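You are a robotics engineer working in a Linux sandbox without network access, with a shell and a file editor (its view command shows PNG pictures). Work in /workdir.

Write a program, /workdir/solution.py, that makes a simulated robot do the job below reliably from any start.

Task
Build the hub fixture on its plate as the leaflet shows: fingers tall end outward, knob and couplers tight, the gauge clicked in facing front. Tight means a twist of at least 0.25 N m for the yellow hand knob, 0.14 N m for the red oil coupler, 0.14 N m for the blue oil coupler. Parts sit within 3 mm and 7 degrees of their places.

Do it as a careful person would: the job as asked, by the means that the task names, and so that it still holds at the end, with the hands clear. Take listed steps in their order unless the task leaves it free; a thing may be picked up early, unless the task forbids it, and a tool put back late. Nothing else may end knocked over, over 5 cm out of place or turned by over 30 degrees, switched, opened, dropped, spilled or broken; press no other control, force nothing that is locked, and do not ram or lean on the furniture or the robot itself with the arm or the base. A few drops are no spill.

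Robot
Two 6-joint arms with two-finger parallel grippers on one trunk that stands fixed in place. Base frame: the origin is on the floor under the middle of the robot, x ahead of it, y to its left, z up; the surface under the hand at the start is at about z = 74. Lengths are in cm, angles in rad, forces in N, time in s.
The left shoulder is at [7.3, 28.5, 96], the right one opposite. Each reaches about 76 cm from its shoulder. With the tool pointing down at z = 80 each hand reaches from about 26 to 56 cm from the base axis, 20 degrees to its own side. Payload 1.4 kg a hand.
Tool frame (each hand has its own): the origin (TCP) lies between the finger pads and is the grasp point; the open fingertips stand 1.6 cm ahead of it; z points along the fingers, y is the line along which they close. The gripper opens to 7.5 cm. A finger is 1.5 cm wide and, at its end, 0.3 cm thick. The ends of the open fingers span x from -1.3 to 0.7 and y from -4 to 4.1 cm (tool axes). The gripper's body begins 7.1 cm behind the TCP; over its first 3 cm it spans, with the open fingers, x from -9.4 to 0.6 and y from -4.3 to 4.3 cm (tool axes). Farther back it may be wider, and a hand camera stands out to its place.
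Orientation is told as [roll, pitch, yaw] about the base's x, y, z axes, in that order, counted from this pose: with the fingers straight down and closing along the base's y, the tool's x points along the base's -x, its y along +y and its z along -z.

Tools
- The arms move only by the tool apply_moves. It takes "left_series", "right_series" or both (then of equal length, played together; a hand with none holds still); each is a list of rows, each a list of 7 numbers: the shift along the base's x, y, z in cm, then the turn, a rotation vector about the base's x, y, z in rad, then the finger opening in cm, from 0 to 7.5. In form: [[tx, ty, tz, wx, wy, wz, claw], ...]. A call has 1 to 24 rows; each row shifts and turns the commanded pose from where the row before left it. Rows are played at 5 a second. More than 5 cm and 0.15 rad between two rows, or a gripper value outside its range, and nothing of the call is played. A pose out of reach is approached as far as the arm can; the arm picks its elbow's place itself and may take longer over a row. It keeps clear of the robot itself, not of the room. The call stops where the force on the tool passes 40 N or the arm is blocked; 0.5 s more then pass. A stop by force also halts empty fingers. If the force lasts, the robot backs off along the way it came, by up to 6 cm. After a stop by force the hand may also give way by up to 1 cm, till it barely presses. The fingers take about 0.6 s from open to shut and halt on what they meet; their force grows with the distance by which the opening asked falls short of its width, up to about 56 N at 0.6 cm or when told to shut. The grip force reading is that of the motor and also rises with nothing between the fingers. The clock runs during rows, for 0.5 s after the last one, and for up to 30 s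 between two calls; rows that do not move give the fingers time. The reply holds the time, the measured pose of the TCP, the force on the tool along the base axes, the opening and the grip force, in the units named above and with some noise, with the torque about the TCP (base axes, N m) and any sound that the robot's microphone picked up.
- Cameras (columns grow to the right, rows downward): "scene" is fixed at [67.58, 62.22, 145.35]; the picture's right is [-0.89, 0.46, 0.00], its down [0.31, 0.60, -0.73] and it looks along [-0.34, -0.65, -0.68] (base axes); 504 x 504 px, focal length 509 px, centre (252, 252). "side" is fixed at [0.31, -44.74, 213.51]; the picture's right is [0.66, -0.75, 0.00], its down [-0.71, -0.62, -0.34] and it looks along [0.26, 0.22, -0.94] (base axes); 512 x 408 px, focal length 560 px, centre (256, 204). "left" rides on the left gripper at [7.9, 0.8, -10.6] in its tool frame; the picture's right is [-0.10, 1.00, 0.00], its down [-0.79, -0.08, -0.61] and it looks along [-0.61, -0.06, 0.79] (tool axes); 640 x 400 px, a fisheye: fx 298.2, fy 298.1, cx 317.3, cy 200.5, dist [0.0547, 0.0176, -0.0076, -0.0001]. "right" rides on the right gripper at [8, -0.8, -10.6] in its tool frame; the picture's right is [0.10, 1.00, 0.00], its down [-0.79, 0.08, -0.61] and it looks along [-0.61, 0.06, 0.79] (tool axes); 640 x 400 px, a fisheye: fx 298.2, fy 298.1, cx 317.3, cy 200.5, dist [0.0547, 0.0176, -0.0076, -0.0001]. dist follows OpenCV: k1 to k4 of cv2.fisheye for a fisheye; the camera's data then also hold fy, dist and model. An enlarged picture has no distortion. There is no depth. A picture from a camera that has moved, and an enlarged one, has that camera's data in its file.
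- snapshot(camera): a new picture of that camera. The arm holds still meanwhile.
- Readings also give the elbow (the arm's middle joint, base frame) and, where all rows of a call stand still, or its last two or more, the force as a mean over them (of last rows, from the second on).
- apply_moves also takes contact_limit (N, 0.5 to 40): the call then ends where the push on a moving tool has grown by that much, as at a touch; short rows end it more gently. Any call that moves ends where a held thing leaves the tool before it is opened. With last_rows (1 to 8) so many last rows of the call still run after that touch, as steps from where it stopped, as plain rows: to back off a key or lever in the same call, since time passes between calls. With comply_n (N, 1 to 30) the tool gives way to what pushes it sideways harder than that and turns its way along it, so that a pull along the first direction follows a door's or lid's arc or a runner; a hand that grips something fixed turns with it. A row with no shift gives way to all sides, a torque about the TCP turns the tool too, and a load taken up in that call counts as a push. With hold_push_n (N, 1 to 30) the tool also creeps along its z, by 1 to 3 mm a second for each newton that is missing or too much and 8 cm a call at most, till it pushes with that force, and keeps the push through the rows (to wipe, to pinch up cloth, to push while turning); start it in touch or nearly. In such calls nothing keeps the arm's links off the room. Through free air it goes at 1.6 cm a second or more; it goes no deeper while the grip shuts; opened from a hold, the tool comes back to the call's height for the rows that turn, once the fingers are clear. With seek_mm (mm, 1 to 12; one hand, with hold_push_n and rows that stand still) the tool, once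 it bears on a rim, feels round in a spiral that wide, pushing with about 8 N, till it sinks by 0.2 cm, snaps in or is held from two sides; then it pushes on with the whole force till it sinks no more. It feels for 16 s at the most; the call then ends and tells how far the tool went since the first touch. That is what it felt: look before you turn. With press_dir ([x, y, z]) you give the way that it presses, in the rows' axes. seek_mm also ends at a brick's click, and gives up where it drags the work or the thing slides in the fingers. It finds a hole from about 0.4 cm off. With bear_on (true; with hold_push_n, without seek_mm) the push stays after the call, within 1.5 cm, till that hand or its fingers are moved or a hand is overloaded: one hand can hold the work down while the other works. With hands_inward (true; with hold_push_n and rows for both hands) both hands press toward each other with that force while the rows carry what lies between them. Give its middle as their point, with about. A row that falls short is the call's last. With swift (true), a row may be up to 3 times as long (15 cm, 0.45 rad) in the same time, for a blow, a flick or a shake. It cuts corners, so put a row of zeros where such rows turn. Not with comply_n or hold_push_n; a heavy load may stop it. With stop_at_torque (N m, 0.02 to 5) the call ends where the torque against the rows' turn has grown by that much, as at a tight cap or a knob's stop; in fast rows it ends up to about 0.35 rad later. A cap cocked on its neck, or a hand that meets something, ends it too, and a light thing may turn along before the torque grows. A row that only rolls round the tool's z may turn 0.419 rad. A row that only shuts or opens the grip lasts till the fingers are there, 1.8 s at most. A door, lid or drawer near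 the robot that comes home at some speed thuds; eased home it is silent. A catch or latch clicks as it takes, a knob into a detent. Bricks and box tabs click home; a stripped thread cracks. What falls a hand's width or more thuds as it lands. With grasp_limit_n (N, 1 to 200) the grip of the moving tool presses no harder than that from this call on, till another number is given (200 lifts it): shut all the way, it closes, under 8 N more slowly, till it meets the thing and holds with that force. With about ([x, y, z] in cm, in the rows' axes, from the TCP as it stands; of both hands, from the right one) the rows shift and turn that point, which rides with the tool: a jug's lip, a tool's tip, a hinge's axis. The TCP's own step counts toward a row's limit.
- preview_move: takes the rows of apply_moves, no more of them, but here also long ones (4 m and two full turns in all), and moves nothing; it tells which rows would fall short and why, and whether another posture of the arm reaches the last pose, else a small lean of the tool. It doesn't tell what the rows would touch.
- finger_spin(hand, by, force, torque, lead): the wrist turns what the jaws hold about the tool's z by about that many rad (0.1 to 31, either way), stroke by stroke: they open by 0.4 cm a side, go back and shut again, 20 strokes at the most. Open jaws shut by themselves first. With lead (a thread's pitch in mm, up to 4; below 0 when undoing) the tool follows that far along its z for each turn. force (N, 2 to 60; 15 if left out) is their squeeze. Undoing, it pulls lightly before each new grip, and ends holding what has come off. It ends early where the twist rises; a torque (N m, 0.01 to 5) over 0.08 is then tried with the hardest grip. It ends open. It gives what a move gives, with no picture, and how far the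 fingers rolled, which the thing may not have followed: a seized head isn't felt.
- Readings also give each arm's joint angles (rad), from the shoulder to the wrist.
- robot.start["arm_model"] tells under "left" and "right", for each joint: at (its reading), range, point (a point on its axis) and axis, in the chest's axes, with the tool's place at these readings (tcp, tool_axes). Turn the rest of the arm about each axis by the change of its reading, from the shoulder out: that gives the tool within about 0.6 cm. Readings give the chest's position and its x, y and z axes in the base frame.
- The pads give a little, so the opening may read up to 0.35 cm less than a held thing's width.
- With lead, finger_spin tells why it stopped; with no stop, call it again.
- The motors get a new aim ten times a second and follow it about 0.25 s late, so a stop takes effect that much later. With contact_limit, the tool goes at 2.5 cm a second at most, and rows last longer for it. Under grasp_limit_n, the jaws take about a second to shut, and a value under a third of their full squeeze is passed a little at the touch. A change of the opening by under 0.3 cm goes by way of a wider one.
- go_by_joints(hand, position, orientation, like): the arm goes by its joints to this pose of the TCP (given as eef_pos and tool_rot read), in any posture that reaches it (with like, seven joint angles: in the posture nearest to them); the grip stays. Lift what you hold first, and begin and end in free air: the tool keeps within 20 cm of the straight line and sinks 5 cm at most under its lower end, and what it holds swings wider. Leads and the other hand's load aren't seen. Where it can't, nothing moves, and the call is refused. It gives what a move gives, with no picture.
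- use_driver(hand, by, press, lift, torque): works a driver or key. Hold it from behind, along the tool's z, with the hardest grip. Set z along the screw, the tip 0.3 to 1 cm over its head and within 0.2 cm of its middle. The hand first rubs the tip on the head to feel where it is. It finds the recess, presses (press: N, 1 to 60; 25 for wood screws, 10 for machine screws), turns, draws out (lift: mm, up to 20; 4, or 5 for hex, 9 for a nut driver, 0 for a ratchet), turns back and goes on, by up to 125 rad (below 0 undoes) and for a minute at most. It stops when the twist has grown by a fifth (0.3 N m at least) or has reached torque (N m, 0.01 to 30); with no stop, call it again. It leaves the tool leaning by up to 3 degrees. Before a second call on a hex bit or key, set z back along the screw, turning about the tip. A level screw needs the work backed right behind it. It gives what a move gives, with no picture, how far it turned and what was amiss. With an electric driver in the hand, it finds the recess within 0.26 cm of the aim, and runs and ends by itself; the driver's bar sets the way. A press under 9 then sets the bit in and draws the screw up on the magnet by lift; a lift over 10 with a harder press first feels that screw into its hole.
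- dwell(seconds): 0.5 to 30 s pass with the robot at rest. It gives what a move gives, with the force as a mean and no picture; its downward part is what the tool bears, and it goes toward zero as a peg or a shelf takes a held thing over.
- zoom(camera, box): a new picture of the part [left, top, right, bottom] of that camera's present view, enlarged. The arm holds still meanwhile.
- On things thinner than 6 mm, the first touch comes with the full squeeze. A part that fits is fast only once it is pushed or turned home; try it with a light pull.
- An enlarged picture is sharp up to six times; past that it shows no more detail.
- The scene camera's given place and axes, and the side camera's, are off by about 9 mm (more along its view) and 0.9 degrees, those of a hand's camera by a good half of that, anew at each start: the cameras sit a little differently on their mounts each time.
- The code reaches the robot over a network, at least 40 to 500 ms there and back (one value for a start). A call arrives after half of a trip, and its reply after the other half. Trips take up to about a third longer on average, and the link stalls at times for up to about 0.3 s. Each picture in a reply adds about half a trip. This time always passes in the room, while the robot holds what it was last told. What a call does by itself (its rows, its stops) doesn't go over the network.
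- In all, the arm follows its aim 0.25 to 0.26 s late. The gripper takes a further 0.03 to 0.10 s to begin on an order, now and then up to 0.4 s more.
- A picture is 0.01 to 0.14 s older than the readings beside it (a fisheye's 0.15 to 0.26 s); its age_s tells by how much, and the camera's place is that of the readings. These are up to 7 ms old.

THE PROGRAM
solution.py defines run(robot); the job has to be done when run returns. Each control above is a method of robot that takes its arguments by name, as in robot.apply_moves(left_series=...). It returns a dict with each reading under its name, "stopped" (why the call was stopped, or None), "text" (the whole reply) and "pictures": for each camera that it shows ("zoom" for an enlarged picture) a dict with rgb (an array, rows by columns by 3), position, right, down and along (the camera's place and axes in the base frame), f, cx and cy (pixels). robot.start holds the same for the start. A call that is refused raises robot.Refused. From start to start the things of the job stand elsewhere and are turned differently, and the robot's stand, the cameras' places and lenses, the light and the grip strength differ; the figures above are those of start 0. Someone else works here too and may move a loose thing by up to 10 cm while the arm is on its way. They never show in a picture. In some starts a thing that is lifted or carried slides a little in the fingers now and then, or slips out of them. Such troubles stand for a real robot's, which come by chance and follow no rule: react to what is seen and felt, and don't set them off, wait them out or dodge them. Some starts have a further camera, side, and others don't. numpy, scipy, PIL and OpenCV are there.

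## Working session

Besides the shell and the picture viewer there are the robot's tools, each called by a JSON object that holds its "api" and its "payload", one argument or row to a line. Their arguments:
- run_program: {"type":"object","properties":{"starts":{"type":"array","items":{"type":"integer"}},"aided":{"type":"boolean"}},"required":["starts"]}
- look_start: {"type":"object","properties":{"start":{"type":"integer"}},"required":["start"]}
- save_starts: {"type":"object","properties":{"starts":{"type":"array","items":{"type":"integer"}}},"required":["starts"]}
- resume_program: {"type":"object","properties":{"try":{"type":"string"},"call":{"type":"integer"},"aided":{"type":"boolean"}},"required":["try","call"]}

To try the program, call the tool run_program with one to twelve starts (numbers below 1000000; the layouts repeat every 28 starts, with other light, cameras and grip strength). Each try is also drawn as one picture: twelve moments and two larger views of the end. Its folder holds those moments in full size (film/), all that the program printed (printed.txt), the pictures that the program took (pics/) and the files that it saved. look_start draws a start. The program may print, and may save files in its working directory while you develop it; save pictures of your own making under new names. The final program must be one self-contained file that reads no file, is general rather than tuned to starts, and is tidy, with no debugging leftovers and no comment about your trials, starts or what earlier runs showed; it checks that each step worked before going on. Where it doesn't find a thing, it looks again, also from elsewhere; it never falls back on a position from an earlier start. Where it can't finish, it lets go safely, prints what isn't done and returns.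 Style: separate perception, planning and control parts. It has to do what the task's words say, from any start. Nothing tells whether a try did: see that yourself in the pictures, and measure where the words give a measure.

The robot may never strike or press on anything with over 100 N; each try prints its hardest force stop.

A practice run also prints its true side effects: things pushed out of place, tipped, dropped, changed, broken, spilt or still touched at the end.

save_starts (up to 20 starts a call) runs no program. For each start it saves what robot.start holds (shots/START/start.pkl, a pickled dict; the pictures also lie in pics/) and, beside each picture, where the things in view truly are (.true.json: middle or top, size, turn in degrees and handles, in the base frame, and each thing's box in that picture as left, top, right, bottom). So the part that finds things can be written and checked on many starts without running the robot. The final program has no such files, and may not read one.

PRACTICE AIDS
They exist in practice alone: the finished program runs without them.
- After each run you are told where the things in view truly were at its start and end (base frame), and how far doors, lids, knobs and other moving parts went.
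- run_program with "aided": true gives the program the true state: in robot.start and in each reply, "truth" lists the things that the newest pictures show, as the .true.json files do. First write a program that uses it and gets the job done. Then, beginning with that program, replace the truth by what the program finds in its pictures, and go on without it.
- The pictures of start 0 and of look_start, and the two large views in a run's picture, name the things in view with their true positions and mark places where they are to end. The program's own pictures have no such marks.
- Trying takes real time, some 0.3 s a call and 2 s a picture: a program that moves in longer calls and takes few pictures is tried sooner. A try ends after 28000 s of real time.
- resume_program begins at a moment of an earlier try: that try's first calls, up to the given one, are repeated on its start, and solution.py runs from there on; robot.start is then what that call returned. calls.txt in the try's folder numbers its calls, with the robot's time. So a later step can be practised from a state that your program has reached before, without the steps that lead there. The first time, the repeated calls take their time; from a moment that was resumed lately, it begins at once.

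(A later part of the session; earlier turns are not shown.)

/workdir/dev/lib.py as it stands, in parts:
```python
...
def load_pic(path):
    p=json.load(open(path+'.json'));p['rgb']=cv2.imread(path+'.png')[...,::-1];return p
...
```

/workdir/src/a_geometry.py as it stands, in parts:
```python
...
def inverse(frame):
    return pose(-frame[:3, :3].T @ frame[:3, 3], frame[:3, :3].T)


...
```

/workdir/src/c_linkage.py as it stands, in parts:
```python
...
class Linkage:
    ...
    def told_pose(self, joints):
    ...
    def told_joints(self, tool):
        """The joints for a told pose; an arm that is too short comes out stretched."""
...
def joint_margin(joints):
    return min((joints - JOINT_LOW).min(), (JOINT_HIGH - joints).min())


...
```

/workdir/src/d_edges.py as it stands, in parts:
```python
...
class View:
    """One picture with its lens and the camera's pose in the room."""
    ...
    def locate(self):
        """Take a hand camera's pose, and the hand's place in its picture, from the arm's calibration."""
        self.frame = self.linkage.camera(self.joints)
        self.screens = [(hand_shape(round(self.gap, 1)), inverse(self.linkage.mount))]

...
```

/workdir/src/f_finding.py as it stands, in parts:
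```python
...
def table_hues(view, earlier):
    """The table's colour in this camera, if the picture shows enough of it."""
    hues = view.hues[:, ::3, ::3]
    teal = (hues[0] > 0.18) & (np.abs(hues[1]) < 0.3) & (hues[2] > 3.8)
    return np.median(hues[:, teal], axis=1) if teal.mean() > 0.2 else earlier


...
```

```bash
cd /workdir; cat src/e_scene.py src/f_finding.py src/g_planning.py src/h_grasps.py
```

```text
# =============================================================================
# The scene as far as it is known
# =============================================================================

class Thing:
    """A shape at its place in the room; a part also has a kind."""

    def __init__(self, shape, frame, kind=None):
        self.shape, self.kind, self.fitted = shape, kind, False
        self.move(frame)

    def move(self, frame):
        corners = carry(frame, self.shape.corners)
        self.frame, self.back, self.low, self.high = frame, inverse(frame), corners.min(axis=0), corners.max(axis=0)

    @property
    def middle(self):
        return (self.low + self.high) / 2


class Scene:
    def __init__(self):
        self.fixed, self.parts = {"beam": Thing(BEAM, np.eye(4))}, []

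    @property
    def plate(self):
        return self.fixed["plate"].frame

    def set_plate(self, frame):
        """Put the plate at this pose, and the things around it where they belong on the bench."""
        self.fixed["plate"] = Thing(PLATE, frame)
        for name, (shape, x, y) in BENCH_PLAN.items():
            self.fixed[name] = Thing(shape, frame @ pose((x, y, -PLATE_THICKNESS)))

    def things(self, skip=()):
        return [thing for thing in [*self.fixed.values(), *self.parts] if thing not in skip]

    def room(self, points, wanted, skip=(), enough=2.0):
        """The least distance from the points to anything, less what each wants; at most enough."""
        room = min(enough, (points[:, 2] - wanted).min() - TABLE_Z)
        low, high = (points - wanted[:, None]).min(axis=0), (points + wanted[:, None]).max(axis=0)
        for thing in self.things(skip):
            if max((thing.low - high).max(), (low - thing.high).max()) < room:
                near = points[:, 2] - wanted < thing.high[2] + room
                room = thing.shape.room(carry(thing.back, points[near]), wanted[near], room)
        return room

    def outlines(self, skip=()):
        return [(thing.shape, thing.frame) for thing in self.things(skip)]

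    def on_table(self, points, margin):
        local = carry(inverse(self.plate), points)[..., :2]
        return ((local > TABLE_SPAN[0] + margin) & (local < TABLE_SPAN[1] - margin)).all(axis=-1)

    def screens(self, view, point, skip=(), width=3.0):
        """The things that may stand between a camera and what lies within width of a point."""
        eye = view.frame[:3, 3]
        line = np.linspace(point, eye, 25)
        return [(thing.shape, thing.frame) for thing in self.things(skip)
                if np.maximum(thing.low - line, line - thing.high).max(axis=1).min() < width]

    def admit(self, part):
        """Take in a part unless something else is in its place."""
        core = carry(part.frame, part.kind.middle + 0.6 * (part.kind.skin - part.kind.middle))
        free = self.room(core, np.zeros(len(core))) > 0
        if free:
            self.parts.append(part)
        return free

    def hidden(self, eye, points, skip=(), margin=0.1):
        hidden = np.zeros(len(points), bool)
        for thing in self.things(skip):
            hidden |= thing.shape.hides(carry(thing.back, eye), carry(thing.back, points), margin)
        return hidden


# =============================================================================
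# Perception: finding the plate and the parts
# =============================================================================

def table_hues(view, earlier):
    """The table's colour in this camera, if the picture shows enough of it."""
    hues = view.hues[:, ::3, ::3]
    teal = (hues[0] > 0.18) & (np.abs(hues[1]) < 0.3) & (hues[2] > 3.8)
    return np.median(hues[:, teal], axis=1) if teal.mean() > 0.2 else earlier


def find_plate(view):
    """Fit the plate where a grey patch of its size lies amid the table's colour; gives the best fit."""
    step, best = 0.5, Fit(None)
    grid = np.stack(np.meshgrid(np.arange(10, 90, step), np.arange(-60, 50, step), indexing="ij"), axis=-1)
    pixels = view.project(np.dstack([grid, np.full(grid.shape[:2], TABLE_Z + PLATE_THICKNESS)]))
    paint = np.where(view.cover([], 3), 0, view.paint("steel") - view.paint("table"))
    plan = view.sample(paint.astype(np.float32), pixels) * view.inside(pixels)
    inner, outer = (cv2.boxFilter(plan, -1, (round(width / step), round(depth / step)), normalize=False)
                    for depth, width in ((17, 26), (24, 33)))
    scores = 2 * inner - outer
    middle = grid[np.unravel_index(scores.argmax(), scores.shape)]
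    for yaw in (0, -0.1, 0.1):
        guess = upright(*middle, TABLE_Z + PLATE_THICKNESS, yaw) @ pose((0, 4, 0))
        fit = fit_shape(view, PLATE, slide_shape(view, PLATE, guess, 2.5)[0], [2, 2, 2, 0.06, 0.06, 0.1],
                        (16, 12, 8, 4, 3))
        best = max(best, fit, key=lambda fit: fit.support)
    return best


def measure_mount(view, tool):
    """Learn from the gripper's fingers in the picture how the camera sits on the hand."""
    view.screens, linkage = [], view.linkage
    fit = fit_shape(view, finger_outline(view.gap), tool, [0.6] * 3 + [0.008] * 3, (40, 24, 16, 8, 4, 3))
    note(view, "mount", [(finger_outline(view.gap), fit.frame)], fit.support)  #D
    if fit.support > 0.6:
        mount = inverse(fit.frame) @ view.frame
        slopes = np.stack([twist_of(mount @ twist(-step) @ inverse(mount)) for step in 1e-4 * np.eye(6)], 1) / 1e-4
        linkage.mount_seen = twist_of(inverse(linkage.told_mount) @ mount)
        linkage.mount_information = 0.3 * slopes.T @ fit.information @ slopes


def level_stiffness(frame, shift, height, lean, yaw):
    """A prior for a twist in this frame, from spreads along and about the room's axes."""
    axes = np.kron(np.eye(2), frame[:3, :3])
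    return axes.T @ np.diag(np.array([shift, shift, height, lean, lean, yaw]) ** -2.0) @ axes


def unexplained(view, scene, colour, skip=()):
    """The paint of a colour, undecided where the hand or a known thing is."""
    margin = round(max(3, 0.35 * view.scale_at(view.on_level(view.centre, TABLE_Z))))
    return np.where(view.cover(scene.outlines(skip), margin), np.float32(0.5), view.paint(colour))


def match_part(view, scene, kind, guesses, radius, paint, skip=()):
    """Fit the best few of the guessed resting poses; gives a score from 0 to 1 and the pose."""
    others = scene.screens(view, guesses[0][:3, 3], skip, kind.radius + radius)
    slid = sorted((slide_shape(view, kind.shape, guess, radius, others, paint=paint) for guess in guesses),
                  key=lambda entry: -entry[1])
    best, scale = (0.0, guesses[0]), view.scale_at(guesses[0][:3, 3])
    reaches = [reach for reach in (24, 12, 6) if reach < 0.5 * scale] + [4, 3]
    for guess, _ in slid[:4]:
        spin = 0.001 if kind.period == ROUND and lean_of(guess) < 0.1 else 0.15
        fit = fit_shape(view, kind.shape, guess, level_stiffness(guess, 0.3, 0.03, 0.003, spin), reaches, others)
        shown = min(1.0, fit.count / (0.3 * len(kind.shape.points)))
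        best = max(best, (shown * (fit.support + filling(view, paint, kind.shape, fit.frame)[0]) / 2, fit.frame),
                   key=lambda entry: entry[0])
    return best


def rests_at(view, pixel, kind, standing, level=TABLE_Z):
    """The resting poses of a kind on this level whose middle shows at the pixel."""
    return [shifted(rest, (*view.on_level(pixel, level + carry(rest, kind.middle)[2])[:2], level))
            for rest in kind.rests(standing)]


def seeds(view, scene, colour, free, reach):
    """The innermost pixel and the area in cm2 of each patch of a colour in the free part of the picture."""
    paint = (view.paint("pink" if colour == "mauve" else colour) > 0.7) & free
    _, labels, stats, _ = cv2.connectedComponentsWithStats(paint.astype(np.uint8))
    depth = cv2.distanceTransform(np.pad(paint, 1).astype(np.uint8), cv2.DIST_L2, 3)[1:-1, 1:-1]
    for index in np.flatnonzero(stats[1:, cv2.CC_STAT_AREA] >= 12) + 1:
        left, top, width, height, area = stats[index]
        window = np.s_[top:top + height, left:left + width]
        inner = np.where(labels[window] == index, depth[window], 0)
        rows, columns = np.nonzero(inner >= 0.8 * inner.max())
        pixel = np.array([left + columns[len(rows) // 2], top + rows[len(rows) // 2]], float)
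        point = view.on_level(pixel, TABLE_Z + 2)
        if (inner.max() > 1.5 and view.inside(pixel, 6) and scene.on_table(point, 0.3)
                and np.linalg.norm(point - view.frame[:3, 3]) < reach):
            yield pixel, area / view.scale_at(point) ** 2


def identify(view, scene, pixel, kinds, skip=()):
    """The kind and the resting pose that explain the patch at this pixel best, with their score."""
    paint, best = unexplained(view, scene, kinds[0].colour, skip), (0.0, None, None)
    for standing in (True, False):
        for kind in kinds:
            score, frame = match_part(view, scene, kind, rests_at(view, pixel, kind, standing),
                                      0.6 * kind.radius + 1.0, paint, skip)
            best = max(best, (score - 0.05 * (not standing), frame, kind), key=lambda entry: entry[0])
        if best[0] > 0.78:
            break
    return best


def strange_patches(view, scene, kinds, reach):
    """Patches within reach of the camera that nothing known explains, each with the kinds that it may be of."""
    free = ~view.cover(scene.outlines(), 4)
    for colour in ("yellow", "red", "blue", "mauve", "black", "steel"):
        if any(kind.colour == colour for kind in kinds):
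            for pixel, area in sorted(seeds(view, scene, colour, free, reach), key=lambda seed: -seed[1]):
                yield pixel, [kind for kind in kinds if kind.colour == colour
                              and 0.25 * kind.radius ** 2 < area < 5 * kind.radius * max(kind.radius, kind.height)]


def find_leaflet(views, scene):
    """The leaflet's pose, from where behind the plate no view shows bare table."""
    step = 0.5
    grid = np.stack(np.meshgrid(np.arange(0, 50, step), np.arange(-60, 60, step), indexing="ij"), axis=-1)
    points = carry(scene.plate, np.dstack([grid, np.full(grid.shape[:2], -PLATE_THICKNESS)]))
    bare = np.zeros(grid.shape[:2], np.float32)
    for view in views:
        pixels = view.project(points)
        near = view.inside(pixels) & (np.linalg.norm(points - view.frame[:3, 3], axis=2) < 60)
        bare += near * view.sample(view.paint("table"), pixels)
        view.forget()
    bare, best = np.minimum(bare / 2, 1), (-np.inf, None)
    rim = np.array([(0, y, -1, 0) for y in range(-20, 21)]
                   + [(x, 20.5 * sign, 0, sign) for x in range(1, 14) for sign in (1, -1)])
    spots = grid[16:60, 60:180].reshape(-1, 2)
    for yaw in np.arange(-24, 25, 2) * DEG:
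        inner, outer = ((spots[:, None] + (rim[:, :2] + side * rim[:, 2:]) @ about_z(yaw)[:2, :2].T - grid[0, 0]) / step
                        for side in (-0.8, 0.8))
        scores = (View.sample(bare, outer[..., ::-1]) - View.sample(bare, inner[..., ::-1])).mean(axis=1)
        best = max(best, (scores.max(), upright(*spots[scores.argmax()], -PLATE_THICKNESS, yaw)),
                   key=lambda entry: entry[0])
    log("leaflet", best[0], best[1][:2, 3], yaw_of(best[1]) / DEG)  #D
    return scene.plate @ best[1] if best[0] > 0.4 else None


# =============================================================================
# Planning: postures, routes and viewpoints
# =============================================================================

CAMERA_TILT = 37.6 * DEG
PARKED = np.array([-0.35, -0.25, 1.6, 1.5, 1.57, 0.0])


def tool_pose(position, yaw, tilt=0.0):
    """Fingers down, their back toward yaw, their tips swung that way by tilt."""
    return pose(position, about_z(yaw) @ about_y(-tilt) @ TOOL_DOWN)


def posture_room(scene, linkage, joints, gap, load=None, skip=(), enough=2.0):
    """The room that is left around the arm, the hand and its load (points in the tool frame)."""
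    tool = linkage.tool(joints)
    points, wanted = hand_skin(round(gap * 2 + 0.49) / 2)
    room = scene.room(carry(tool, points), wanted, skip, enough)
    if load is not None:
        room = scene.room(carry(tool, load), np.zeros(len(load)), skip, room)
    limbs = linkage.limbs(joints)
    return scene.room(limbs, np.full(len(limbs), 5.0), skip, room)


def joint_line(start, end, step=0.1):
    return list(np.linspace(start, end, 1 + max(1, math.ceil(np.abs(end - start).max() / step)))[1:])


def plan_route(scene, linkage, start, goal, gap, load=None, skip=()):
    """A joint path that rises as far as it must to keep clear of everything; else the one with most room."""
    def raised(joints, height):
        tool = linkage.tool(joints)
        inward = unit((linkage.shoulder - tool[:3, 3]) * (1, 1, 0))
        for share in (0, 0.2, 0.4, 0.7):
            higher = linkage.joints(shifted(tool, height * (UP + share * inward)))
            if joint_margin(higher) > 0:
                return higher
        return np.clip(joints - (0, height / 50, 0, 0, 0, 0), JOINT_LOW, JOINT_HIGH)

    def room(joints):
        return posture_room(scene, linkage, joints, gap, load, skip, 2.5)

    wanted, best = min(2.5, room(start), room(goal)) - 0.2, (-np.inf, None)
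    for height in (0, 4, 8, 13, 19):
        corners = [start, raised(start, height), raised(goal, height), goal] if height else [start, goal]
        path = sum((joint_line(*leg) for leg in zip(corners, corners[1:])), [])
        least = min(room(joints) for before, after in zip([start] + path, path)
                    for joints in ((before + after) / 2, after))
        if least >= wanted:
            return path
        best = max(best, (least, path), key=lambda entry: entry[0])
    return best[1]


def plan_view(scene, linkage, target, distance, elevation, swing, gap=OPEN, skip=()):
    """Joints for a clear look at the target: as nearly as may be from this elevation and this far off the arm's heading."""
    heading = math.atan2(*(target - linkage.shoulder)[1::-1])
    choices = itertools.product(np.arange(-12, 13) * 15 * DEG, np.arange(35, 106, 10) * DEG, (1.0, 1.25, 0.85))
    for turn_by, rise, scale in sorted(choices, key=lambda choice: abs(choice[0] - swing)
                                       + 2.5 * abs(choice[1] - elevation) + 2 * abs(choice[2] - 1)):
        azimuth = heading + turn_by
        eye = target + scale * distance * about_z(azimuth) @ (-math.cos(rise), 0, math.sin(rise))
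        tool = tool_pose((0, 0, 0), azimuth, math.pi / 2 - rise - CAMERA_TILT + 20 * DEG)
        tool = shifted(tool, eye - carry(tool, linkage.mount[:3, 3]))
        joints = linkage.joints(tool)
        if (joint_margin(joints) > 0.08 and tool[2, 3] > TABLE_Z + 10
                and np.linalg.norm((tool[:3, 3] - linkage.shoulder)[:2]) > 20
                and not scene.hidden(eye, target[None], skip)[0]
                and posture_room(scene, linkage, joints, gap, enough=2.5) >= 2.5):
            return joints
    return None


# =============================================================================
# Planning: how to hold a part on its way
# =============================================================================

PAD = np.array([(0.5, 0, 1.8), (0.1, 0, 1.8), (-1.3, 0, 0.84), (-3.05, 0, -1.13), (0.55, 0, -1.13)])
TILTS = np.array([-28, -20, -10, 0, 8, 16, 24, 32, 40, 48, 55, 62]) * DEG

Grip = collections.namedtuple("Grip", "tool width cost")
Hold = collections.namedtuple("Hold", "arm grip frame opening cost")


def pad_on(point, yaw, tilt):
    """The tool pose at which the lower end of the pads has the height of the point and lies around it."""
    frame = tool_pose((0, 0, 0), 0, tilt)
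    x, _, z = carry(frame, PAD).T
    level = z.min() + 0.6
    crossings = [x[a] + (x[b] - x[a]) * (level - z[a]) / (z[b] - z[a])
                 for a, b in zip(range(5), (1, 2, 3, 4, 0)) if (z[a] < level) != (z[b] < level)]
    return upright(*point, yaw) @ shifted(frame, (-np.mean(crossings), 0, -z.min()))


def grips(kind, frame):
    """The ways to take a part that rests in this pose, as tool poses in the part's own frame."""
    standing = frame[2, 2] > 0.9
    if abs(frame[2, 2]) < 0.9 and kind.period != FULL:
        sides = [(frame[:3, :3].T @ np.cross(UP, frame[:3, 2]) * sign, 0) for sign in (1, -1)]
    else:
        step = {ROUND: FULL, FULL: 90 * DEG, math.pi: 15 * DEG}.get(kind.period, kind.period)
        sides = [(about_z(angle)[:, 1], index % 2) for index, angle in enumerate(np.arange(0, kind.period or 1, step))]
    for closing, across in sides:
        way = frame[:3, :3] @ closing
        if abs(way[2]) < 0.3:
            if standing:
                point = carry(frame, (kind.grip, 0, kind.lowest))
            else:
                point = carry(frame, (kind.grip, 0, min(kind.lowest + 0.7, kind.height - 0.6)))
                point[2] = max(point[2] - 1.0, carry(frame, kind.shape.corners)[:, 2].min() + 0.17)
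            awkward = kind is FINGER and across
            for tilt in TILTS:
                tool = pad_on(point - (0, 0, 0.25 * awkward * standing), math.atan2(-way[0], way[1]), tilt)
                yield Grip(inverse(frame) @ tool, kind.widths[across], 3.0 * awkward)


def posture_cost(linkage, tool):
    """How ill a pose suits the arm; infinite if it is out of reach."""
    joints = linkage.joints(tool)
    margin = joint_margin(joints)
    if margin < 0.04:
        return np.inf
    return 4 * max(0, 0.25 - margin) + 3 * max(0, 1.0 - joints[2]) + 0.15 * abs(joints[5]) + 0.3 * abs(joints[4] - 1.57)


class Site:
    """A place where a part is taken or left, with the poses that will do there and what each costs."""

    def __init__(self, scene, part, frame, rise, taking, care=1.0):
        kind = part.kind
        self.scene, self.part, self.frame, self.rise, self.taking, self.care = scene, part, frame, rise, taking, care
        spins = np.arange(0, FULL, kind.period or 15 * DEG) if abs(frame[2, 2]) > 0.9 else [0]
        self.variants = [(frame @ upright(0, 0, 0, spin), 0.0) for spin in spins]
        if kind is FINGER and frame[2, 2] > 0.9:
            yaws, rolls = ((0, -12, 12, -24, 24), (0, -7, 7, -14, 14)) if taking else ((0,), (0, -3, 3, -6, 6, -9, 9))
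            self.variants = [(frame @ pose((0, 0, 0.01 * abs(roll)), about_z(yaw * DEG) @ about_x(roll * DEG)),
                              0.07 * abs(yaw) + (0.15 if taking else 0.35) * abs(roll))
                             for yaw, roll in itertools.product(yaws, rolls)]

    def hold(self, arm, grip):
        """The best way for this arm to stand here with this grip, or None."""
        ranked = []
        for frame, cost in self.variants:
            tool = frame @ grip.tool
            if tool[2, 2] < -0.4:
                ranked.append((cost + posture_cost(arm.linkage, tool), frame, tool))
        best = None
        for cost, frame, tool in sorted(ranked, key=lambda entry: entry[0]):
            tilt = math.acos(-tool[2, 2]) if tool[2, 2] > -1 else 0.0
            cost += self.care * (0.8 * tilt + 3 * max(0, tilt - 0.6))
            if cost >= (best.cost if best else np.inf):
                break
            cost += 0.3 * posture_cost(arm.linkage, shifted(tool, self.rise * UP))
            for spare in (1.8, 1.1, 0.6) if self.taking else (0.7,):
                opening = min(OPEN, grip.width + spare)
                room = self._room(arm.linkage, tool, opening) if cost < np.inf else -1
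                total = cost + 4 * (0.25 - room) + self.taking * 0.7 * (1.8 - spare)
                if room > -0.03 and total < (best.cost if best else np.inf):
                    best = Hold(arm, grip, frame, opening, total)
                if room >= 0.25:
                    break
        return best

    def _room(self, linkage, tool, opening):
        room = 0.25
        for height in (0, 1.2, 2.5, 4, 6, 8, 10, 12):
            if height <= self.rise and room > -0.03:
                room = posture_room(self.scene, linkage, linkage.joints(shifted(tool, height * UP)), opening,
                                    skip=[self.part], enough=room)
        return room


def plan_carry(arms, source, target):
    """The best pair of holds that takes a part from one site straight to the other, with its cost."""
    best = (np.inf, None, None)
    for arm, grip in itertools.product(arms, grips(source.part.kind, source.frame)):
        leave = target.hold(arm, grip)
        if leave and grip.cost + leave.cost < best[0]:
            take = source.hold(arm, grip)
            if take and grip.cost + leave.cost + take.cost < best[0]:
                best = (grip.cost + leave.cost + take.cost, take, leave)
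    return best


def free_spots(scene, part):
    """Places on the table, well away from everything, where the part could stand for a while."""
    grid = np.stack(np.meshgrid(np.arange(-20, 12, 2.0), np.arange(-56, 46, 2.0)), axis=-1).reshape(-1, 2)
    spots = carry(scene.plate, np.c_[grid, np.full(len(grid), -PLATE_THICKNESS)])
    room = np.full(len(spots), 9.0)
    for thing in scene.things([part]):
        room = np.minimum(room, np.linalg.norm(np.maximum(0, np.maximum(thing.low - spots, spots - thing.high))[:, :2],
                                               axis=1))
    room -= part.kind.radius
    usable = (room > 1.3) & scene.on_table(spots, part.kind.radius + 2.5)
    return spots[usable], room[usable]


def plan_relay(arms, source, target):
    """Holds that take a part to a spot on the table from which it can go on to the target, with the whole cost."""
    scene, part, kind = source.scene, source.part, source.part.kind

    def leading(site, frame):
        holds = [site.hold(arm, grip) for arm, grip in itertools.product(arms, grips(kind, frame))]
        holds = sorted((hold for hold in holds if hold), key=lambda hold: hold.cost + hold.grip.cost)
        return [hold for arm in arms for hold in [hold for hold in holds if hold.arm is arm][:4]]

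    def least(site, holds):
        pairs = [(site.hold(hold.arm, hold.grip), hold) for hold in holds]
        return min(((here.cost + there.cost + there.grip.cost, there, here) for here, there in pairs if here),
                   key=lambda entry: entry[0], default=(np.inf, None, None))

    takes, leaves = leading(source, source.frame), leading(target, target.frame)
    spots, room = free_spots(scene, part)
    best = (np.inf, None, None, None)
    for first, second in itertools.product({hold.arm for hold in takes}, {hold.arm for hold in leaves}):
        unease = 0.6 * np.maximum(0, 4.5 - room) + 0.02 * np.linalg.norm(spots - target.frame[:3, 3], axis=1)
        for arm in (first, second):
            unease += 0.1 * np.abs(np.linalg.norm((spots - arm.linkage.shoulder)[:, :2], axis=1) - 40)
        for _ in range(min(3, len(spots))):
            spot = spots[unease.argmin()]
            unease[np.linalg.norm(spots - spot, axis=1) < 5] += 2
            for yaw in np.arange(0, kind.period if kind.period > 1 else 1, 30 * DEG)[:12 if kind.period > 1 else 1]:
                site = Site(scene, part, upright(*spot, yaw), 4, taking=False, care=0.3)
                site.variants = [variant for variant in site.variants if not variant[1]]
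                cost, take, leave = least(site, [hold for hold in takes if hold.arm is first])
                if cost < best[0]:
                    cost += least(site, [hold for hold in leaves if hold.arm is second])[0]
                    best = min(best, (cost, take, leave, site), key=lambda entry: entry[0])
    return best
```

```bash
cd /workdir; cat src/i_arm.py src/k_job.py dev/hooks.py dev/lib.py dev/e7.py dev/show.py dev/mk.sh w/plan.py
```

```text
# =============================================================================
# Control: one arm with its gripper and camera
# =============================================================================

FRICTION_LAG = np.array([0.005, 0.013, 0.007, 0.006, 0.006, 0.005])


def told_tool(reply, side):
    rotation = Rotation.from_euler("xyz", reply[side + "_tool_rot"]).as_matrix() @ TOOL_DOWN
    return pose(reply[side + "_eef_pos"], rotation)


class Arm:
    """Moves an arm along joint paths, leading each joint by the lag that its friction causes."""

    def __init__(self, robot, side):
        self.robot, self.side = robot, side
        self.lens = View(robot.start["pictures"][side])
        self.linkage = Linkage(side, inverse(told_tool(robot.start, side)) @ self.lens.given)
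        self._read(robot.start)
        self.opening, self.table_hues = OPEN, table_hues(self.lens, np.float32((0.42, 0.04, 4.9)))
        self.resume()

    def _read(self, reply):
        self.reply = reply
        self.joints = self.linkage.told_joints(told_tool(reply, self.side))
        self.gap = reply[self.side + "_finger_gap"]

    @property
    def tool(self):
        return self.linkage.tool(self.joints)

    def resume(self):
        """Go on from where the arm stands, as the robot does after it has cut a call short."""
        self.command, self.sag, self.heading = self.joints.copy(), np.zeros(6), np.zeros(6)

    def _rows(self, start, end):
        """The fewest even steps between two joint commands that rows can take."""
        for count in itertools.count(1):
            aims = np.linspace(start, end, count + 1)
            tools = [self.linkage.told_pose(aim) for aim in aims]
            steps = np.array([np.r_[(after - before)[:3, 3], turn_vector(after[:3, :3] @ before[:3, :3].T)]
                              for before, after in zip(tools, tools[1:])])
            if (np.linalg.norm(steps.reshape(-1, 2, 3), axis=2) < (4.9, 0.148)).all():
                return [step + [float(self.opening)] for step in steps.tolist()], list(aims[1:])

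    def play(self, commands, **options):
        """Send joint commands as rows; gives the reason if the robot stopped short."""
        pieces = [self._rows(start, end) for start, end in zip([self.command] + list(commands), commands)]
        rows, aims = (sum(lists, []) for lists in zip(*pieces))
        for first in range(0, len(rows), 24):
            self._read(self.robot.apply_moves(**{self.side + "_series": rows[first:first + 24]}, **options))
            self.command = aims[min(first + 24, len(rows)) - 1]
            if self.reply["stopped"]:
                self.resume()
                return self.reply["stopped"]
        return None

    def follow(self, path, rest=1, free=True, **options):
        """Go through the joint readings of the path; in free air the sag is learnt on the way."""
        commands, last = [], self.joints
        for joints in path:
            self.heading = np.where(np.abs(joints - last) > 0.001, np.sign(joints - last), self.heading)
            commands.append(np.clip(joints + self.sag + FRICTION_LAG * self.heading,
                                    JOINT_LOW - (0, 0, 0.1, 0, 0, 0), JOINT_HIGH))
            last = joints
        stopped = self.play(commands + commands[-1:] * rest, **options)
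        if free and not stopped:
            if np.abs(last - self.joints).max() > 0.06:
                self.resume()
            else:
                self.sag += 0.6 * (last - self.joints)
        return stopped

    def look(self, point=None, width=10.0):
        """A picture of the hand's camera, enlarged to about this width around the point if one is given."""
        if point is None:
            picture = self.robot.snapshot(camera=self.side)["pictures"][self.side]
        else:
            whole = self.lens
            whole.frame = self.linkage.camera(self.joints)
            size = np.array([whole.width, whole.height])
            half = 0.5 * width * whole.focal[0] / np.linalg.norm(point - whole.frame[:3, 3])
            half = int(np.clip(half, 40, size.min() / 2))
            centre = np.clip(whole.project(point), half, size - half).astype(int)
            box = [*(centre - half).tolist(), *(centre + half).tolist()]
            picture = self.robot.zoom(camera=self.side, box=box)["pictures"]["zoom"]
        view = View(picture)
        self.table_hues = table_hues(view, self.table_hues)
        view.linkage, view.gap, view.table_hues = self.linkage, self.gap, self.table_hues
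        view.joints = self.linkage.told_joints(view.given @ inverse(self.linkage.told_mount))
        view.locate()
        return view


# =============================================================================
# The job
# =============================================================================

SURE = 0.56


class Trouble(Exception):
    """A step that cannot be done as planned."""


class Workshop:
    """Both arms and the scene: moving about, looking and calibrating."""

    def __init__(self, robot):
        self.arms = [Arm(robot, "right"), Arm(robot, "left")]
        self.scene, self.sightings, self.views, self.busy = Scene(), [], [], None

    def travel(self, arm, goal, load=None, skip=()):
        """Take an arm through free air, with the other one out of the way."""
        if self.busy not in (None, arm):
            self.park(self.busy)
        self.busy = arm
        for _ in range(3):
            gap = max(arm.gap, arm.opening)
            arm.follow(plan_route(self.scene, arm.linkage, arm.joints, goal, gap, load, skip))
            if np.abs(arm.joints - goal).max() < 0.06:
                return
            print("travel short", arm.side, arm.reply["stopped"], (arm.joints - goal).round(2), goal.round(2))  #D
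        raise Trouble(f"the {arm.side} arm does not get where it should")

    def park(self, arm):
        self.busy = None
        self.travel(arm, PARKED)
        self.busy = None

    def note_plate(self, view, fit):
        if fit.support > 0.55 and fit.count > 200:
            self.sightings.append(Sighting(view.linkage, view.joints, inverse(view.frame) @ fit.frame, fit.information))
            plate = self.scene.plate if "plate" in self.scene.fixed else upright(
                *fit.frame[:2, 3], TABLE_Z + PLATE_THICKNESS, yaw_of(fit.frame))
            self.scene.set_plate(calibrate([arm.linkage for arm in self.arms], self.sightings, plate, 2))
            return True
        return False

    def sight_plate(self, arm):
        view = arm.look()
        self.views.append(view)
        fit = Fit(None)
        if "plate" in self.scene.fixed:
            fit = fit_shape(view, PLATE, self.scene.plate, [1] * 3 + [0.03] * 3, (16, 8, 4, 3))
        if fit.support < 0.7:
            fit = max(fit, find_plate(view), key=lambda fit: fit.support * fit.count)
        view.forget()
        note(view, "plate", [(PLATE, fit.frame)], fit.support, fit.count)  #D
        return self.note_plate(view, fit)

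    def first_sight(self, arm):
        """Look round from high above the table until the plate shows, and measure the camera's mount."""
        linkage, seen = arm.linkage, False
        for attempt, (y, x) in enumerate(itertools.product((-8, -22, 8), (40, 33, 47))):
            if "plate" in self.scene.fixed:
                joints = plan_view(self.scene, linkage, carry(self.scene.plate, (0, -4, 0.5)), 36, 60 * DEG,
                                   0.2 * attempt * (-1) ** attempt)
            else:
                joints = linkage.joints(tool_pose((x, y, 99), 0.3 * linkage.mirror, 0.25))
            if joints is not None:
                self.travel(arm, joints)
                if not linkage.mount_information.any():
                    measure_mount(arm.look(carry(arm.tool, (0, 0, -0.5)), 14), arm.tool)
                seen = self.sight_plate(arm) or seen
                if seen and linkage.mount_information.any():
                    return
        raise Trouble(f"the {arm.side} camera does not find the plate")

    def set_up(self, arm):
        """Calibrate an arm by views of the plate from all round."""
        self.first_sight(arm)
        for distance, elevation, swing in ((32, 65, 0), (27, 75, 50), (30, 80, 105), (26, 50, 30), (25, 80, 0),
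                                           (26, 50, -30), (27, 75, -50), (30, 80, -105)):
            joints = plan_view(self.scene, arm.linkage, carry(self.scene.plate, (0, -4, 0.5)),
                               distance, elevation * DEG, swing * DEG)
            if joints is not None:
                self.travel(arm, joints)
                self.sight_plate(arm)

    def missing(self):
        return [kind for kind, count in COUNTS.items() if sum(part.kind is kind for part in self.scene.parts) < count]

    def scan(self, arm, reach=40):
        """Zoom in on whatever this camera shows that is not known yet, and take in the parts among it."""
        scene, view = self.scene, arm.look()
        for pixel, kinds in strange_patches(view, scene, self.missing(), reach):
            kinds = [kind for kind in kinds if kind in self.missing()]
            point = view.on_level(pixel, TABLE_Z + 1.5)
            if not kinds or scene.hidden(view.frame[:3, 3], view.on_level(pixel[None], TABLE_Z), margin=0.4)[0]:
                continue
            close = arm.look(point, max(9, 3.6 * max(kind.radius for kind in kinds)))
            score, frame, kind = identify(close, scene, close.project(point), kinds)
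            note(close, "scan", [(kind.shape, frame)] if kind else [], kind and kind.name, score)  #D
            if score > SURE:
                scene.admit(Thing(kind.shape, frame, kind))

    def sweep(self, spots, swing=0.0, elevation=85 * DEG):
        """Look down at spots of the bench, given in the plate's axes, while parts are missing."""
        for x, y in spots:
            target = carry(self.scene.plate, (x, y, 0.5))
            for arm in sorted(self.arms, key=lambda arm: np.linalg.norm(target - arm.linkage.shoulder)
                              - 8 * (arm is self.busy)) if self.missing() else ():
                heading = math.atan2(*(target - arm.linkage.shoulder)[1::-1])
                joints = plan_view(self.scene, arm.linkage, target, 30, elevation, swing - heading,
                                   skip=self.scene.things([self.scene.fixed["beam"]]))
                if joints is not None:
                    self.travel(arm, joints)
                    self.scan(arm)
                    break

    def survey(self):
        right, left = self.arms
        scene = self.scene
        self.park(left)
        self.set_up(right)
        self.set_up(left)
        for view in self.views:
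            view.locate()
        leaflet = find_leaflet(self.views, scene)
        if leaflet is not None:
            scene.fixed["leaflet"] = Thing(LEAFLET, leaflet)
        self.views = []
        for kind in (RED_COUPLER, BLUE_COUPLER, GAUGE):
            seat = scene.fixed["rack"].frame @ pose((0, RACK_SEATS[kind.name], RACK_HEIGHT))
            scene.parts.append(Thing(kind.shape, seat, kind))
        self.sweep([(-2, 20), (12, 8), (10, 33), (-4, 40), (-18, 30), (-16, 8),
                    (-16, -14), (-3, -25), (12, -17), (12, -38), (-3, -44), (-18, -38)])


import pickle,time,os
np.set_printoptions(precision=3,suppress=True,linewidth=200)
_notes=[0]
def note(view,tag,items,*info,others=()):
    im=cv2.resize(view.rgb[...,::-1],None,fx=1,fy=1);im=cv2.LUT(im,(255*(np.arange(256)/255)**0.8).astype(np.uint8))
    for k,(shape,frame) in enumerate(items):
        if frame is None: continue
        _,px,_,_=seen_edges(view,shape,inverse(view.frame)@frame,others)
        for p in px: cv2.circle(im,(int(round(p[0]*16)),int(round(p[1]*16))),13,[(0,255,0),(0,0,255),(255,0,255),(0,255,255)][k%4],-1,cv2.LINE_AA,4)
    cv2.putText(im,f'{_notes[0]} c{Spy.calls} {tag} '+' '.join(f'{x:.2f}' if isinstance(x,float) else str(x) for x in info),(4,18),0,0.6,(0,255,255),2)
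    os.makedirs('n',exist_ok=True);cv2.imwrite(f'n/{_notes[0]:03d}_{tag.replace(" ","_")}.jpg',im);_notes[0]+=1
def log(*a):
    with open('log.txt','a') as f: print(f'[{Spy.calls}]',*[f'{x:.2f}' if isinstance(x,float) else x for x in a],file=f)
class Spy:
    calls=0;robot=None
    def __getattr__(self,name):
        if name.startswith('__'): raise AttributeError(name)
        f=getattr(Spy.robot,name)
        if not callable(f) or name=='Refused': return f
        def call(**k):
            r=f(**k);Spy.calls+=1
            if r.get('stopped'): log('  stopped:',name,r['stopped'])
            return r
        return call
_named={k:v for k,v in globals().items() if isinstance(v,(Shape,Kind))}
_named.update({k+'.shape':v.shape for k,v in list(_named.items()) if isinstance(v,Kind)})
_ids={id(v):k for k,v in _named.items()}
class _P(pickle.Pickler):
    def persistent_id(self,o):
        if isinstance(o,View): o.forget()
        if isinstance(o,Spy): return 'spy'
        if isinstance(o,type) and o.__name__ in globals() and globals()[o.__name__] is o: return 'class:'+o.__name__
        return _ids.get(id(o))
class _U(pickle.Unpickler):
    def persistent_load(self,k): return Spy() if k=='spy' else globals()[k[6:]] if k.startswith('class:') else _named[k]
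def checkpoint(state,tag=''):
    with open(f'state_{Spy.calls}.pkl','wb') as f: _P(f).dump((Spy.calls,state))
    log('checkpoint',tag,'cpu',time.process_time())
def restore(path):
    Spy.calls,state=_U(open(path,'rb')).load();return state
import glob,os,sys,pickle,json,time
exec(''.join(open(f).read() for f in sorted(glob.glob('/workdir/src/*.py'))+['/workdir/dev/hooks.py']))
def load_pic(path):
    p=json.load(open(path+'.json'));p['rgb']=cv2.imread(path+'.png')[...,::-1];return p
def overlay(view,items,scale=1,others=(),img=None):
    im=cv2.resize(view.rgb[...,::-1],None,fx=scale,fy=scale,interpolation=cv2.INTER_CUBIC) if img is None else img
    for k,(shape,frame) in enumerate(items):
        _,px,_,_=seen_edges(view,shape,inverse(view.frame)@frame,others)
        for p in (px+0.5)*scale-0.5: cv2.circle(im,(int(round(p[0]*16)),int(round(p[1]*16))),12,[(0,255,0),(0,0,255),(255,0,255),(0,255,255)][k%4],-1,cv2.LINE_AA,4)
    return im
def tile(ims,out,cols=3,size=None):
    if size: ims=[cv2.resize(a,None,fx=size/max(a.shape[:2]),fy=size/max(a.shape[:2]),interpolation=cv2.INTER_AREA) for a in ims]
    h=max(a.shape[0] for a in ims);w=max(a.shape[1] for a in ims)
    ims=[cv2.copyMakeBorder(a,0,h-a.shape[0],0,w-a.shape[1],0) for a in ims]
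    while len(ims)%cols: ims.append(np.zeros_like(ims[0]))
    cv2.imwrite(out,np.vstack([np.hstack(ims[k:k+cols]) for k in range(0,len(ims),cols)]))
def label(im,t): cv2.putText(im,str(t),(4,16),0,0.5,(0,255,255),1);return im
def load_log(path):
    d=pickle.load(open(path,'rb'));Ls={}
    for k,x in d['links'].items(): L=Linkage.__new__(Linkage);L.__dict__.update(x);Ls[k]=L
    V=[]
    for t,x in d['views']:
        x.pop('tone',None);v=View.__new__(View);v.__dict__.update(x);v.linkage=Ls[v.side];v.locate();v.tag=t;v.forget();V.append(v)
    d['V']=V;d['L']=Ls;return d
def last_state(run):
    return restore(max(glob.glob(f'/workdir/runs/{run}/state_*.pkl'),key=lambda p:int(p.split('_')[-1][:-4])))
def run(robot):
    Spy.robot=robot;t0=time.time();w=Workshop(Spy());w.survey();w.park(w.busy)
    w.truth=robot.start.get('truth');checkpoint(w);print(len(w.sightings),w.scene.plate[:3,3],[k.name for k in w.missing()],Spy.calls,'real',round(time.time()-t0),'cpu',round(time.process_time()))
    if abs(w.scene.plate[0,3]-42)<2 and abs(w.scene.plate[1,3]+12)<3:
        r,l=w.arms;V=[]
        for yaw,tilt in ((-1.2,0.5),(0.0,0.3),(1.0,0.0),(-1.5,0.0),(-0.7,1.0)):
            w.busy=None;r.opening=1.2;T=tool_pose((40,-14,98),yaw,tilt);q=r.linkage.joints(T)
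            if joint_margin(q)<0: continue
            w.travel(r,q);w.busy=None
            c=carry(r.tool,(1,0,-7));E=tool_pose((0,0,0),-1.35,1.15);eye=c+(-6,30,1.5);E=shifted(E,eye-carry(E,l.linkage.mount[:3,3]));q=l.linkage.joints(E)
            if joint_margin(q)<0: print('no',q);continue
            w.travel(l,q);v=l.look(c,32);V.append((v,r.tool,r.gap))
        w.V=V;checkpoint(w)
# show.py run first last [cols size]: tile the annotated pictures of a run
import sys,glob,cv2,numpy as np
run=glob.glob('/workdir/runs/'+sys.argv[1]+'*')[0];sel=sys.argv[2];cols=int(sys.argv[3]) if len(sys.argv)>3 else 4;size=int(sys.argv[4]) if len(sys.argv)>4 else 400
fs=sorted(glob.glob(run+'/n/*.jpg'))
if sel[0].isalpha(): fs=[f for f in fs if sel in f.split('/')[-1]]
elif ':' in sel: a,b=sel.split(':');fs=fs[int(a or 0):int(b) if b else None]
else: fs=[fs[int(i)] for i in sel.split(',')]
ims=[cv2.imread(f) for f in fs];ims=[cv2.resize(a,None,fx=size/max(a.shape[:2]),fy=size/max(a.shape[:2]),interpolation=cv2.INTER_AREA) for a in ims]
h=max(a.shape[0] for a in ims);w=max(a.shape[1] for a in ims);ims=[cv2.copyMakeBorder(a,0,h-a.shape[0],0,w-a.shape[1],0) for a in ims]
while len(ims)%cols: ims.append(np.zeros_like(ims[0]))
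cv2.imwrite('/workdir/w/a.png',np.vstack([np.hstack(ims[k:k+cols]) for k in range(0,len(ims),cols)]))
#!/bin/bash
cd /workdir; cat src/*.py "$@" > solution.py; python -m py_compile solution.py && wc -l solution.py
exec(open('dev/lib.py').read())
K={'dowel':DOWEL,'pin':PIN,'body':BODY,'finger':FINGER,'spring':SPRING,'collet':COLLET,'cone':CONE}
pl=pickle.load(open('w/plates.pkl','rb'))
class A:
    def __init__(s,side): s.side=side;s.linkage=Linkage(side,np.eye(4))
arms=[A('right'),A('left')]
for s in map(int,sys.argv[1].split(',')):
    tr={}
    for f in glob.glob(f'shots/{s}/pics/*.true.json'):
        for t in json.load(open(f))['things']: tr[(t['name'],tuple(t['centre']))]=t
    sc=Scene();sc.set_plate(upright(pl[s][0],pl[s][1],76));sc.fixed['leaflet']=Thing(LEAFLET,sc.plate@pose((18,0,-2)))
    for t in tr.values():
        k=[K[n] for n in K if n in t['name']][0];sc.parts.append(Thing(k.shape,upright(*t['centre'][:2],74,t['yaw']*DEG),k))
    for k in (RED_COUPLER,BLUE_COUPLER,GAUGE): sc.parts.append(Thing(k.shape,sc.fixed['rack'].frame@pose((0,RACK_SEATS[k.name],2)),k))
    t0=time.time();out=[]
    for k,seats in SEATS.items():
        for seat in seats:
            ps=[p for p in sc.parts if p.kind is k and not p.fitted]
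            if not ps: continue
            p=ps[0];src=Site(sc,p,p.frame,5.5,True,0.3);tg=Site(sc,p,sc.plate@seat,10.5-seat[2,3] if np.abs(seat[:2,3]).max()<.1 else 4,False)
            c,a,b=plan_carry(arms,src,tg);d=lambda h:f'{h.arm.side[0]}{round(math.acos(min(1,-h.grip.tool[2,2]))/DEG)}'+('X' if h.grip.cost else '')
            if c<5: out.append(f'{k.name[:3]}:{d(a)}/{c:.1f}')
            else:
                c2,a2,b2,site=plan_relay(arms,src,tg)
                out.append(f'{k.name[:3]}:'+(f'{d(a)}/{c:.1f}' if c<c2+1 else f'R{c2:.1f}' if a2 else 'NONE'))
            p.move(sc.plate@seat);p.fitted=True
    print(s,np.round(pl[s][:2]),' '.join(out),f'{time.time()-t0:.0f}s')
```

View /workdir/start0/pics/000_scene.png

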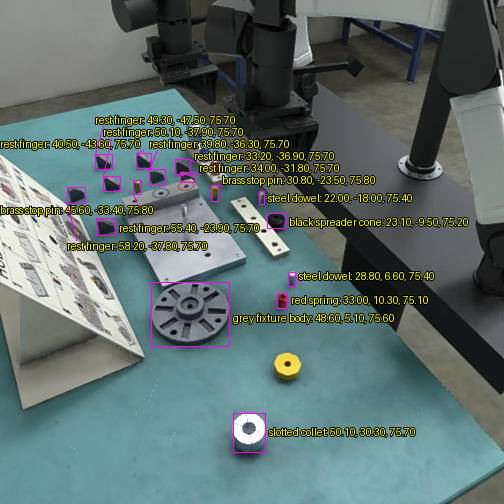

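```bash
cd /workdir; python dev/show.py 016_start0 scan 6 260; cat runs/016_start0/log.txt; ls runs/016_start0 runs/016_start0/n
```

```text
[40] leaflet 0.73151535 [17.  -0.5] 0.00
[88] checkpoint  cpu 27.59
[104] checkpoint  cpu 28.43
runs/016_start0:
calls.txt
film
film.png
log.txt
n
pics
printed.txt
solution.py
state_104.pkl
state_88.pkl

runs/016_start0/n:
000_mount.jpg
001_plate.jpg
002_plate.jpg
003_plate.jpg
004_plate.jpg
005_plate.jpg
006_plate.jpg
007_plate.jpg
008_plate.jpg
009_plate.jpg
010_mount.jpg
011_plate.jpg
012_plate.jpg
013_plate.jpg
014_plate.jpg
015_plate.jpg
016_plate.jpg
017_plate.jpg
018_plate.jpg
019_plate.jpg
020_scan.jpg
021_scan.jpg
022_scan.jpg
023_scan.jpg
024_scan.jpg
025_scan.jpg
026_scan.jpg
027_scan.jpg
028_scan.jpg
029_scan.jpg
030_scan.jpg
031_scan.jpg
032_scan.jpg
033_scan.jpg
034_scan.jpg
035_scan.jpg
036_scan.jpg
037_scan.jpg
038_scan.jpg
039_scan.jpg
040_scan.jpg
```

View /workdir/w/a.png

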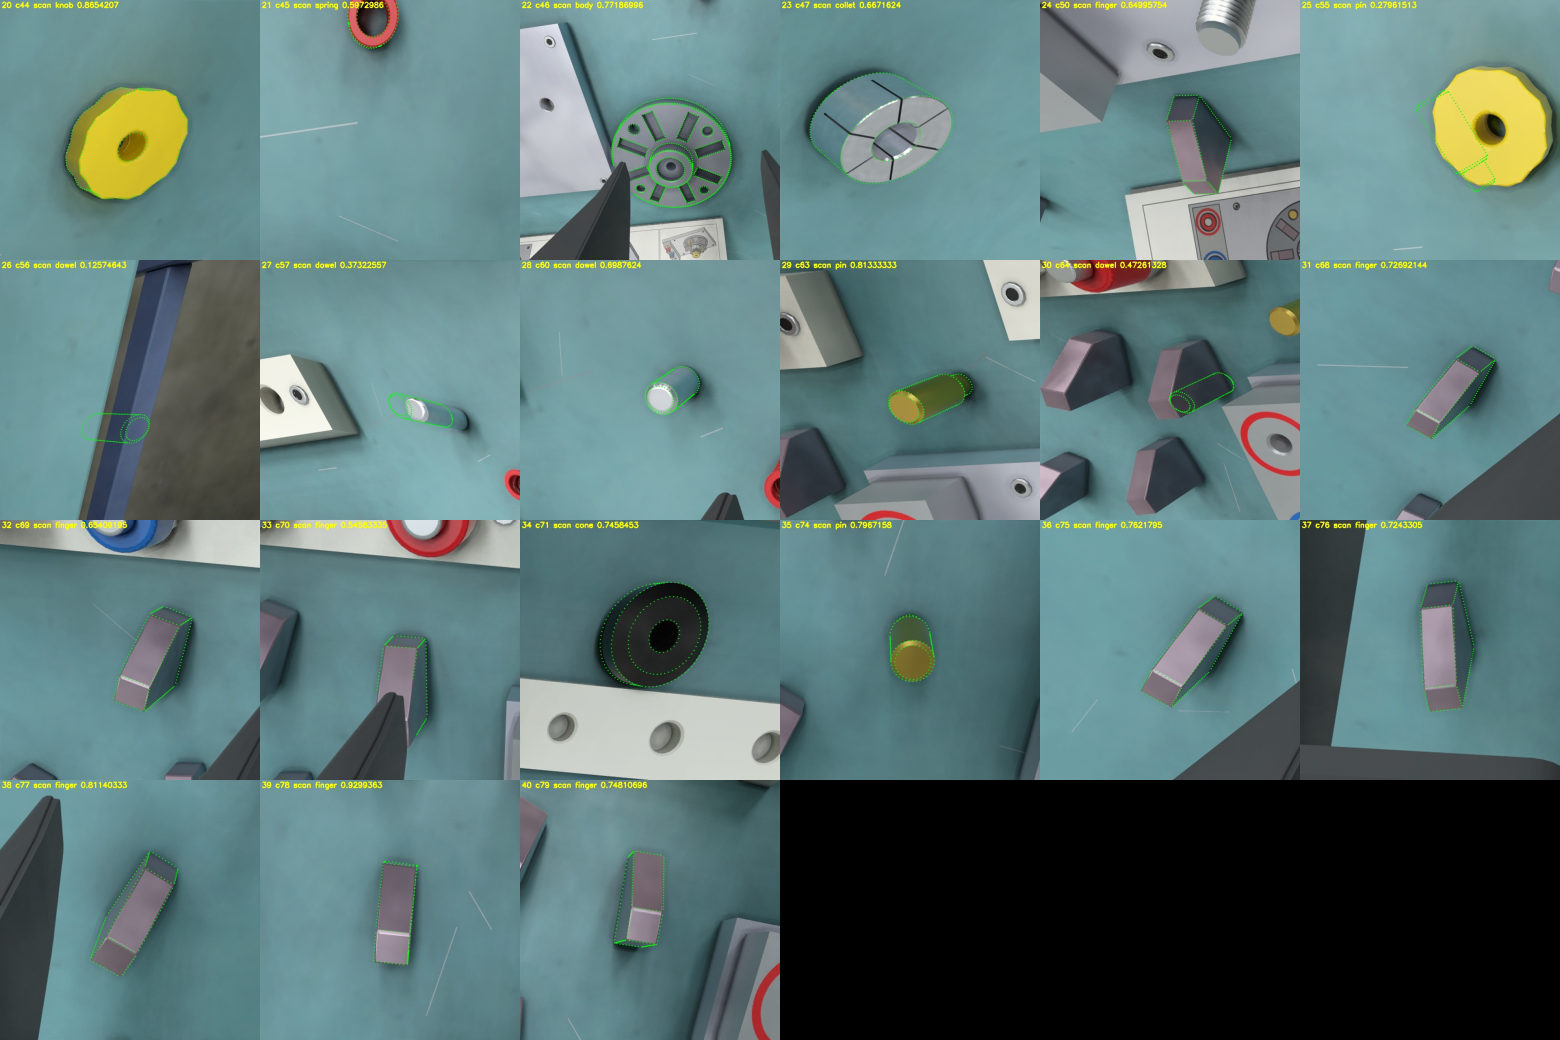

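```bash
cd /workdir; cat >> dev/lib.py <<'EOF'
def pic_view(run,num,w,side=None):
    f=glob.glob(f'/workdir/runs/{run}/pics/{num:03d}_*.png')[0][:-4];p=load_pic(f);v=View(p)
    arms=[a for a in w.arms if side in (None,a.side)]
    if f.split('_')[-1] in ('left','right'): arms=[a for a in w.arms if a.side==f.split('_')[-1]]
    a=max(arms,key=lambda a:-np.abs(a.linkage.told_pose(a.linkage.told_joints(v.given@inverse(a.linkage.told_mount)))@a.linkage.told_mount-v.given).max()+0.01*joint_margin(a.linkage.told_joints(v.given@inverse(a.linkage.told_mount))))
    v.linkage=a.linkage;v.joints=a.linkage.told_joints(v.given@inverse(a.linkage.told_mount));v.table_hues=table_hues(v,a.table_hues);v.locate();return v
EOF
ls runs/016_start0/pics/*.png | tr '\n' ' ' | sed 's#runs/016_start0/pics/##g'; sed -n 40,66p runs/016_start0/calls.txt | cut -c1-110
```

```text
000_left.png 000_right.png 000_scene.png 000_side.png 003_zoom.png 005_right.png 007_right.png 009_right.png 012_right.png 014_right.png 017_right.png 019_right.png 022_right.png 024_right.png 028_zoom.png 029_left.png 032_left.png 034_left.png 036_left.png 039_left.png 041_left.png 044_left.png 046_left.png 049_left.png 053_left.png 054_zoom.png 055_zoom.png 056_zoom.png 057_zoom.png 060_left.png 061_zoom.png 063_left.png 066_left.png 067_zoom.png 068_zoom.png 069_zoom.png 071_left.png 072_zoom.png 075_left.png 076_zoom.png 077_zoom.png 081_right.png 082_zoom.png 083_zoom.png 084_zoom.png 085_zoom.png 088_right.png 089_zoom.png 090_zoom.png 091_zoom.png 092_zoom.png 093_zoom.png 094_zoom.png 097_right.png 099_right.png 101_right.png 104_right.png 109_zoom.png 113_zoom.png 116_zoom.png 121_zoom.png 124_zoom.png 40 61.7 s snapshot
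41 68.9 s apply_moves
42 69.8 s apply_moves
43 69.9 s snapshot
44 70.0 s zoom
45 70.4 s zoom
46 70.8 s zoom
47 73.1 s zoom
48 75.6 s apply_moves
49 75.6 s snapshot
50 75.8 s zoom
51 79.1 s apply_moves
52 79.1 s snapshot
53 80.6 s apply_moves
54 80.7 s snapshot
55 80.8 s zoom
56 81.5 s zoom
57 82.0 s zoom
58 84.4 s apply_moves
59 84.5 s snapshot
60 84.6 s zoom
61 87.5 s apply_moves
62 87.6 s snapshot
63 87.7 s zoom
64 88.0 s zoom
65 91.9 s apply_moves
66 94.0 s apply_moves
```

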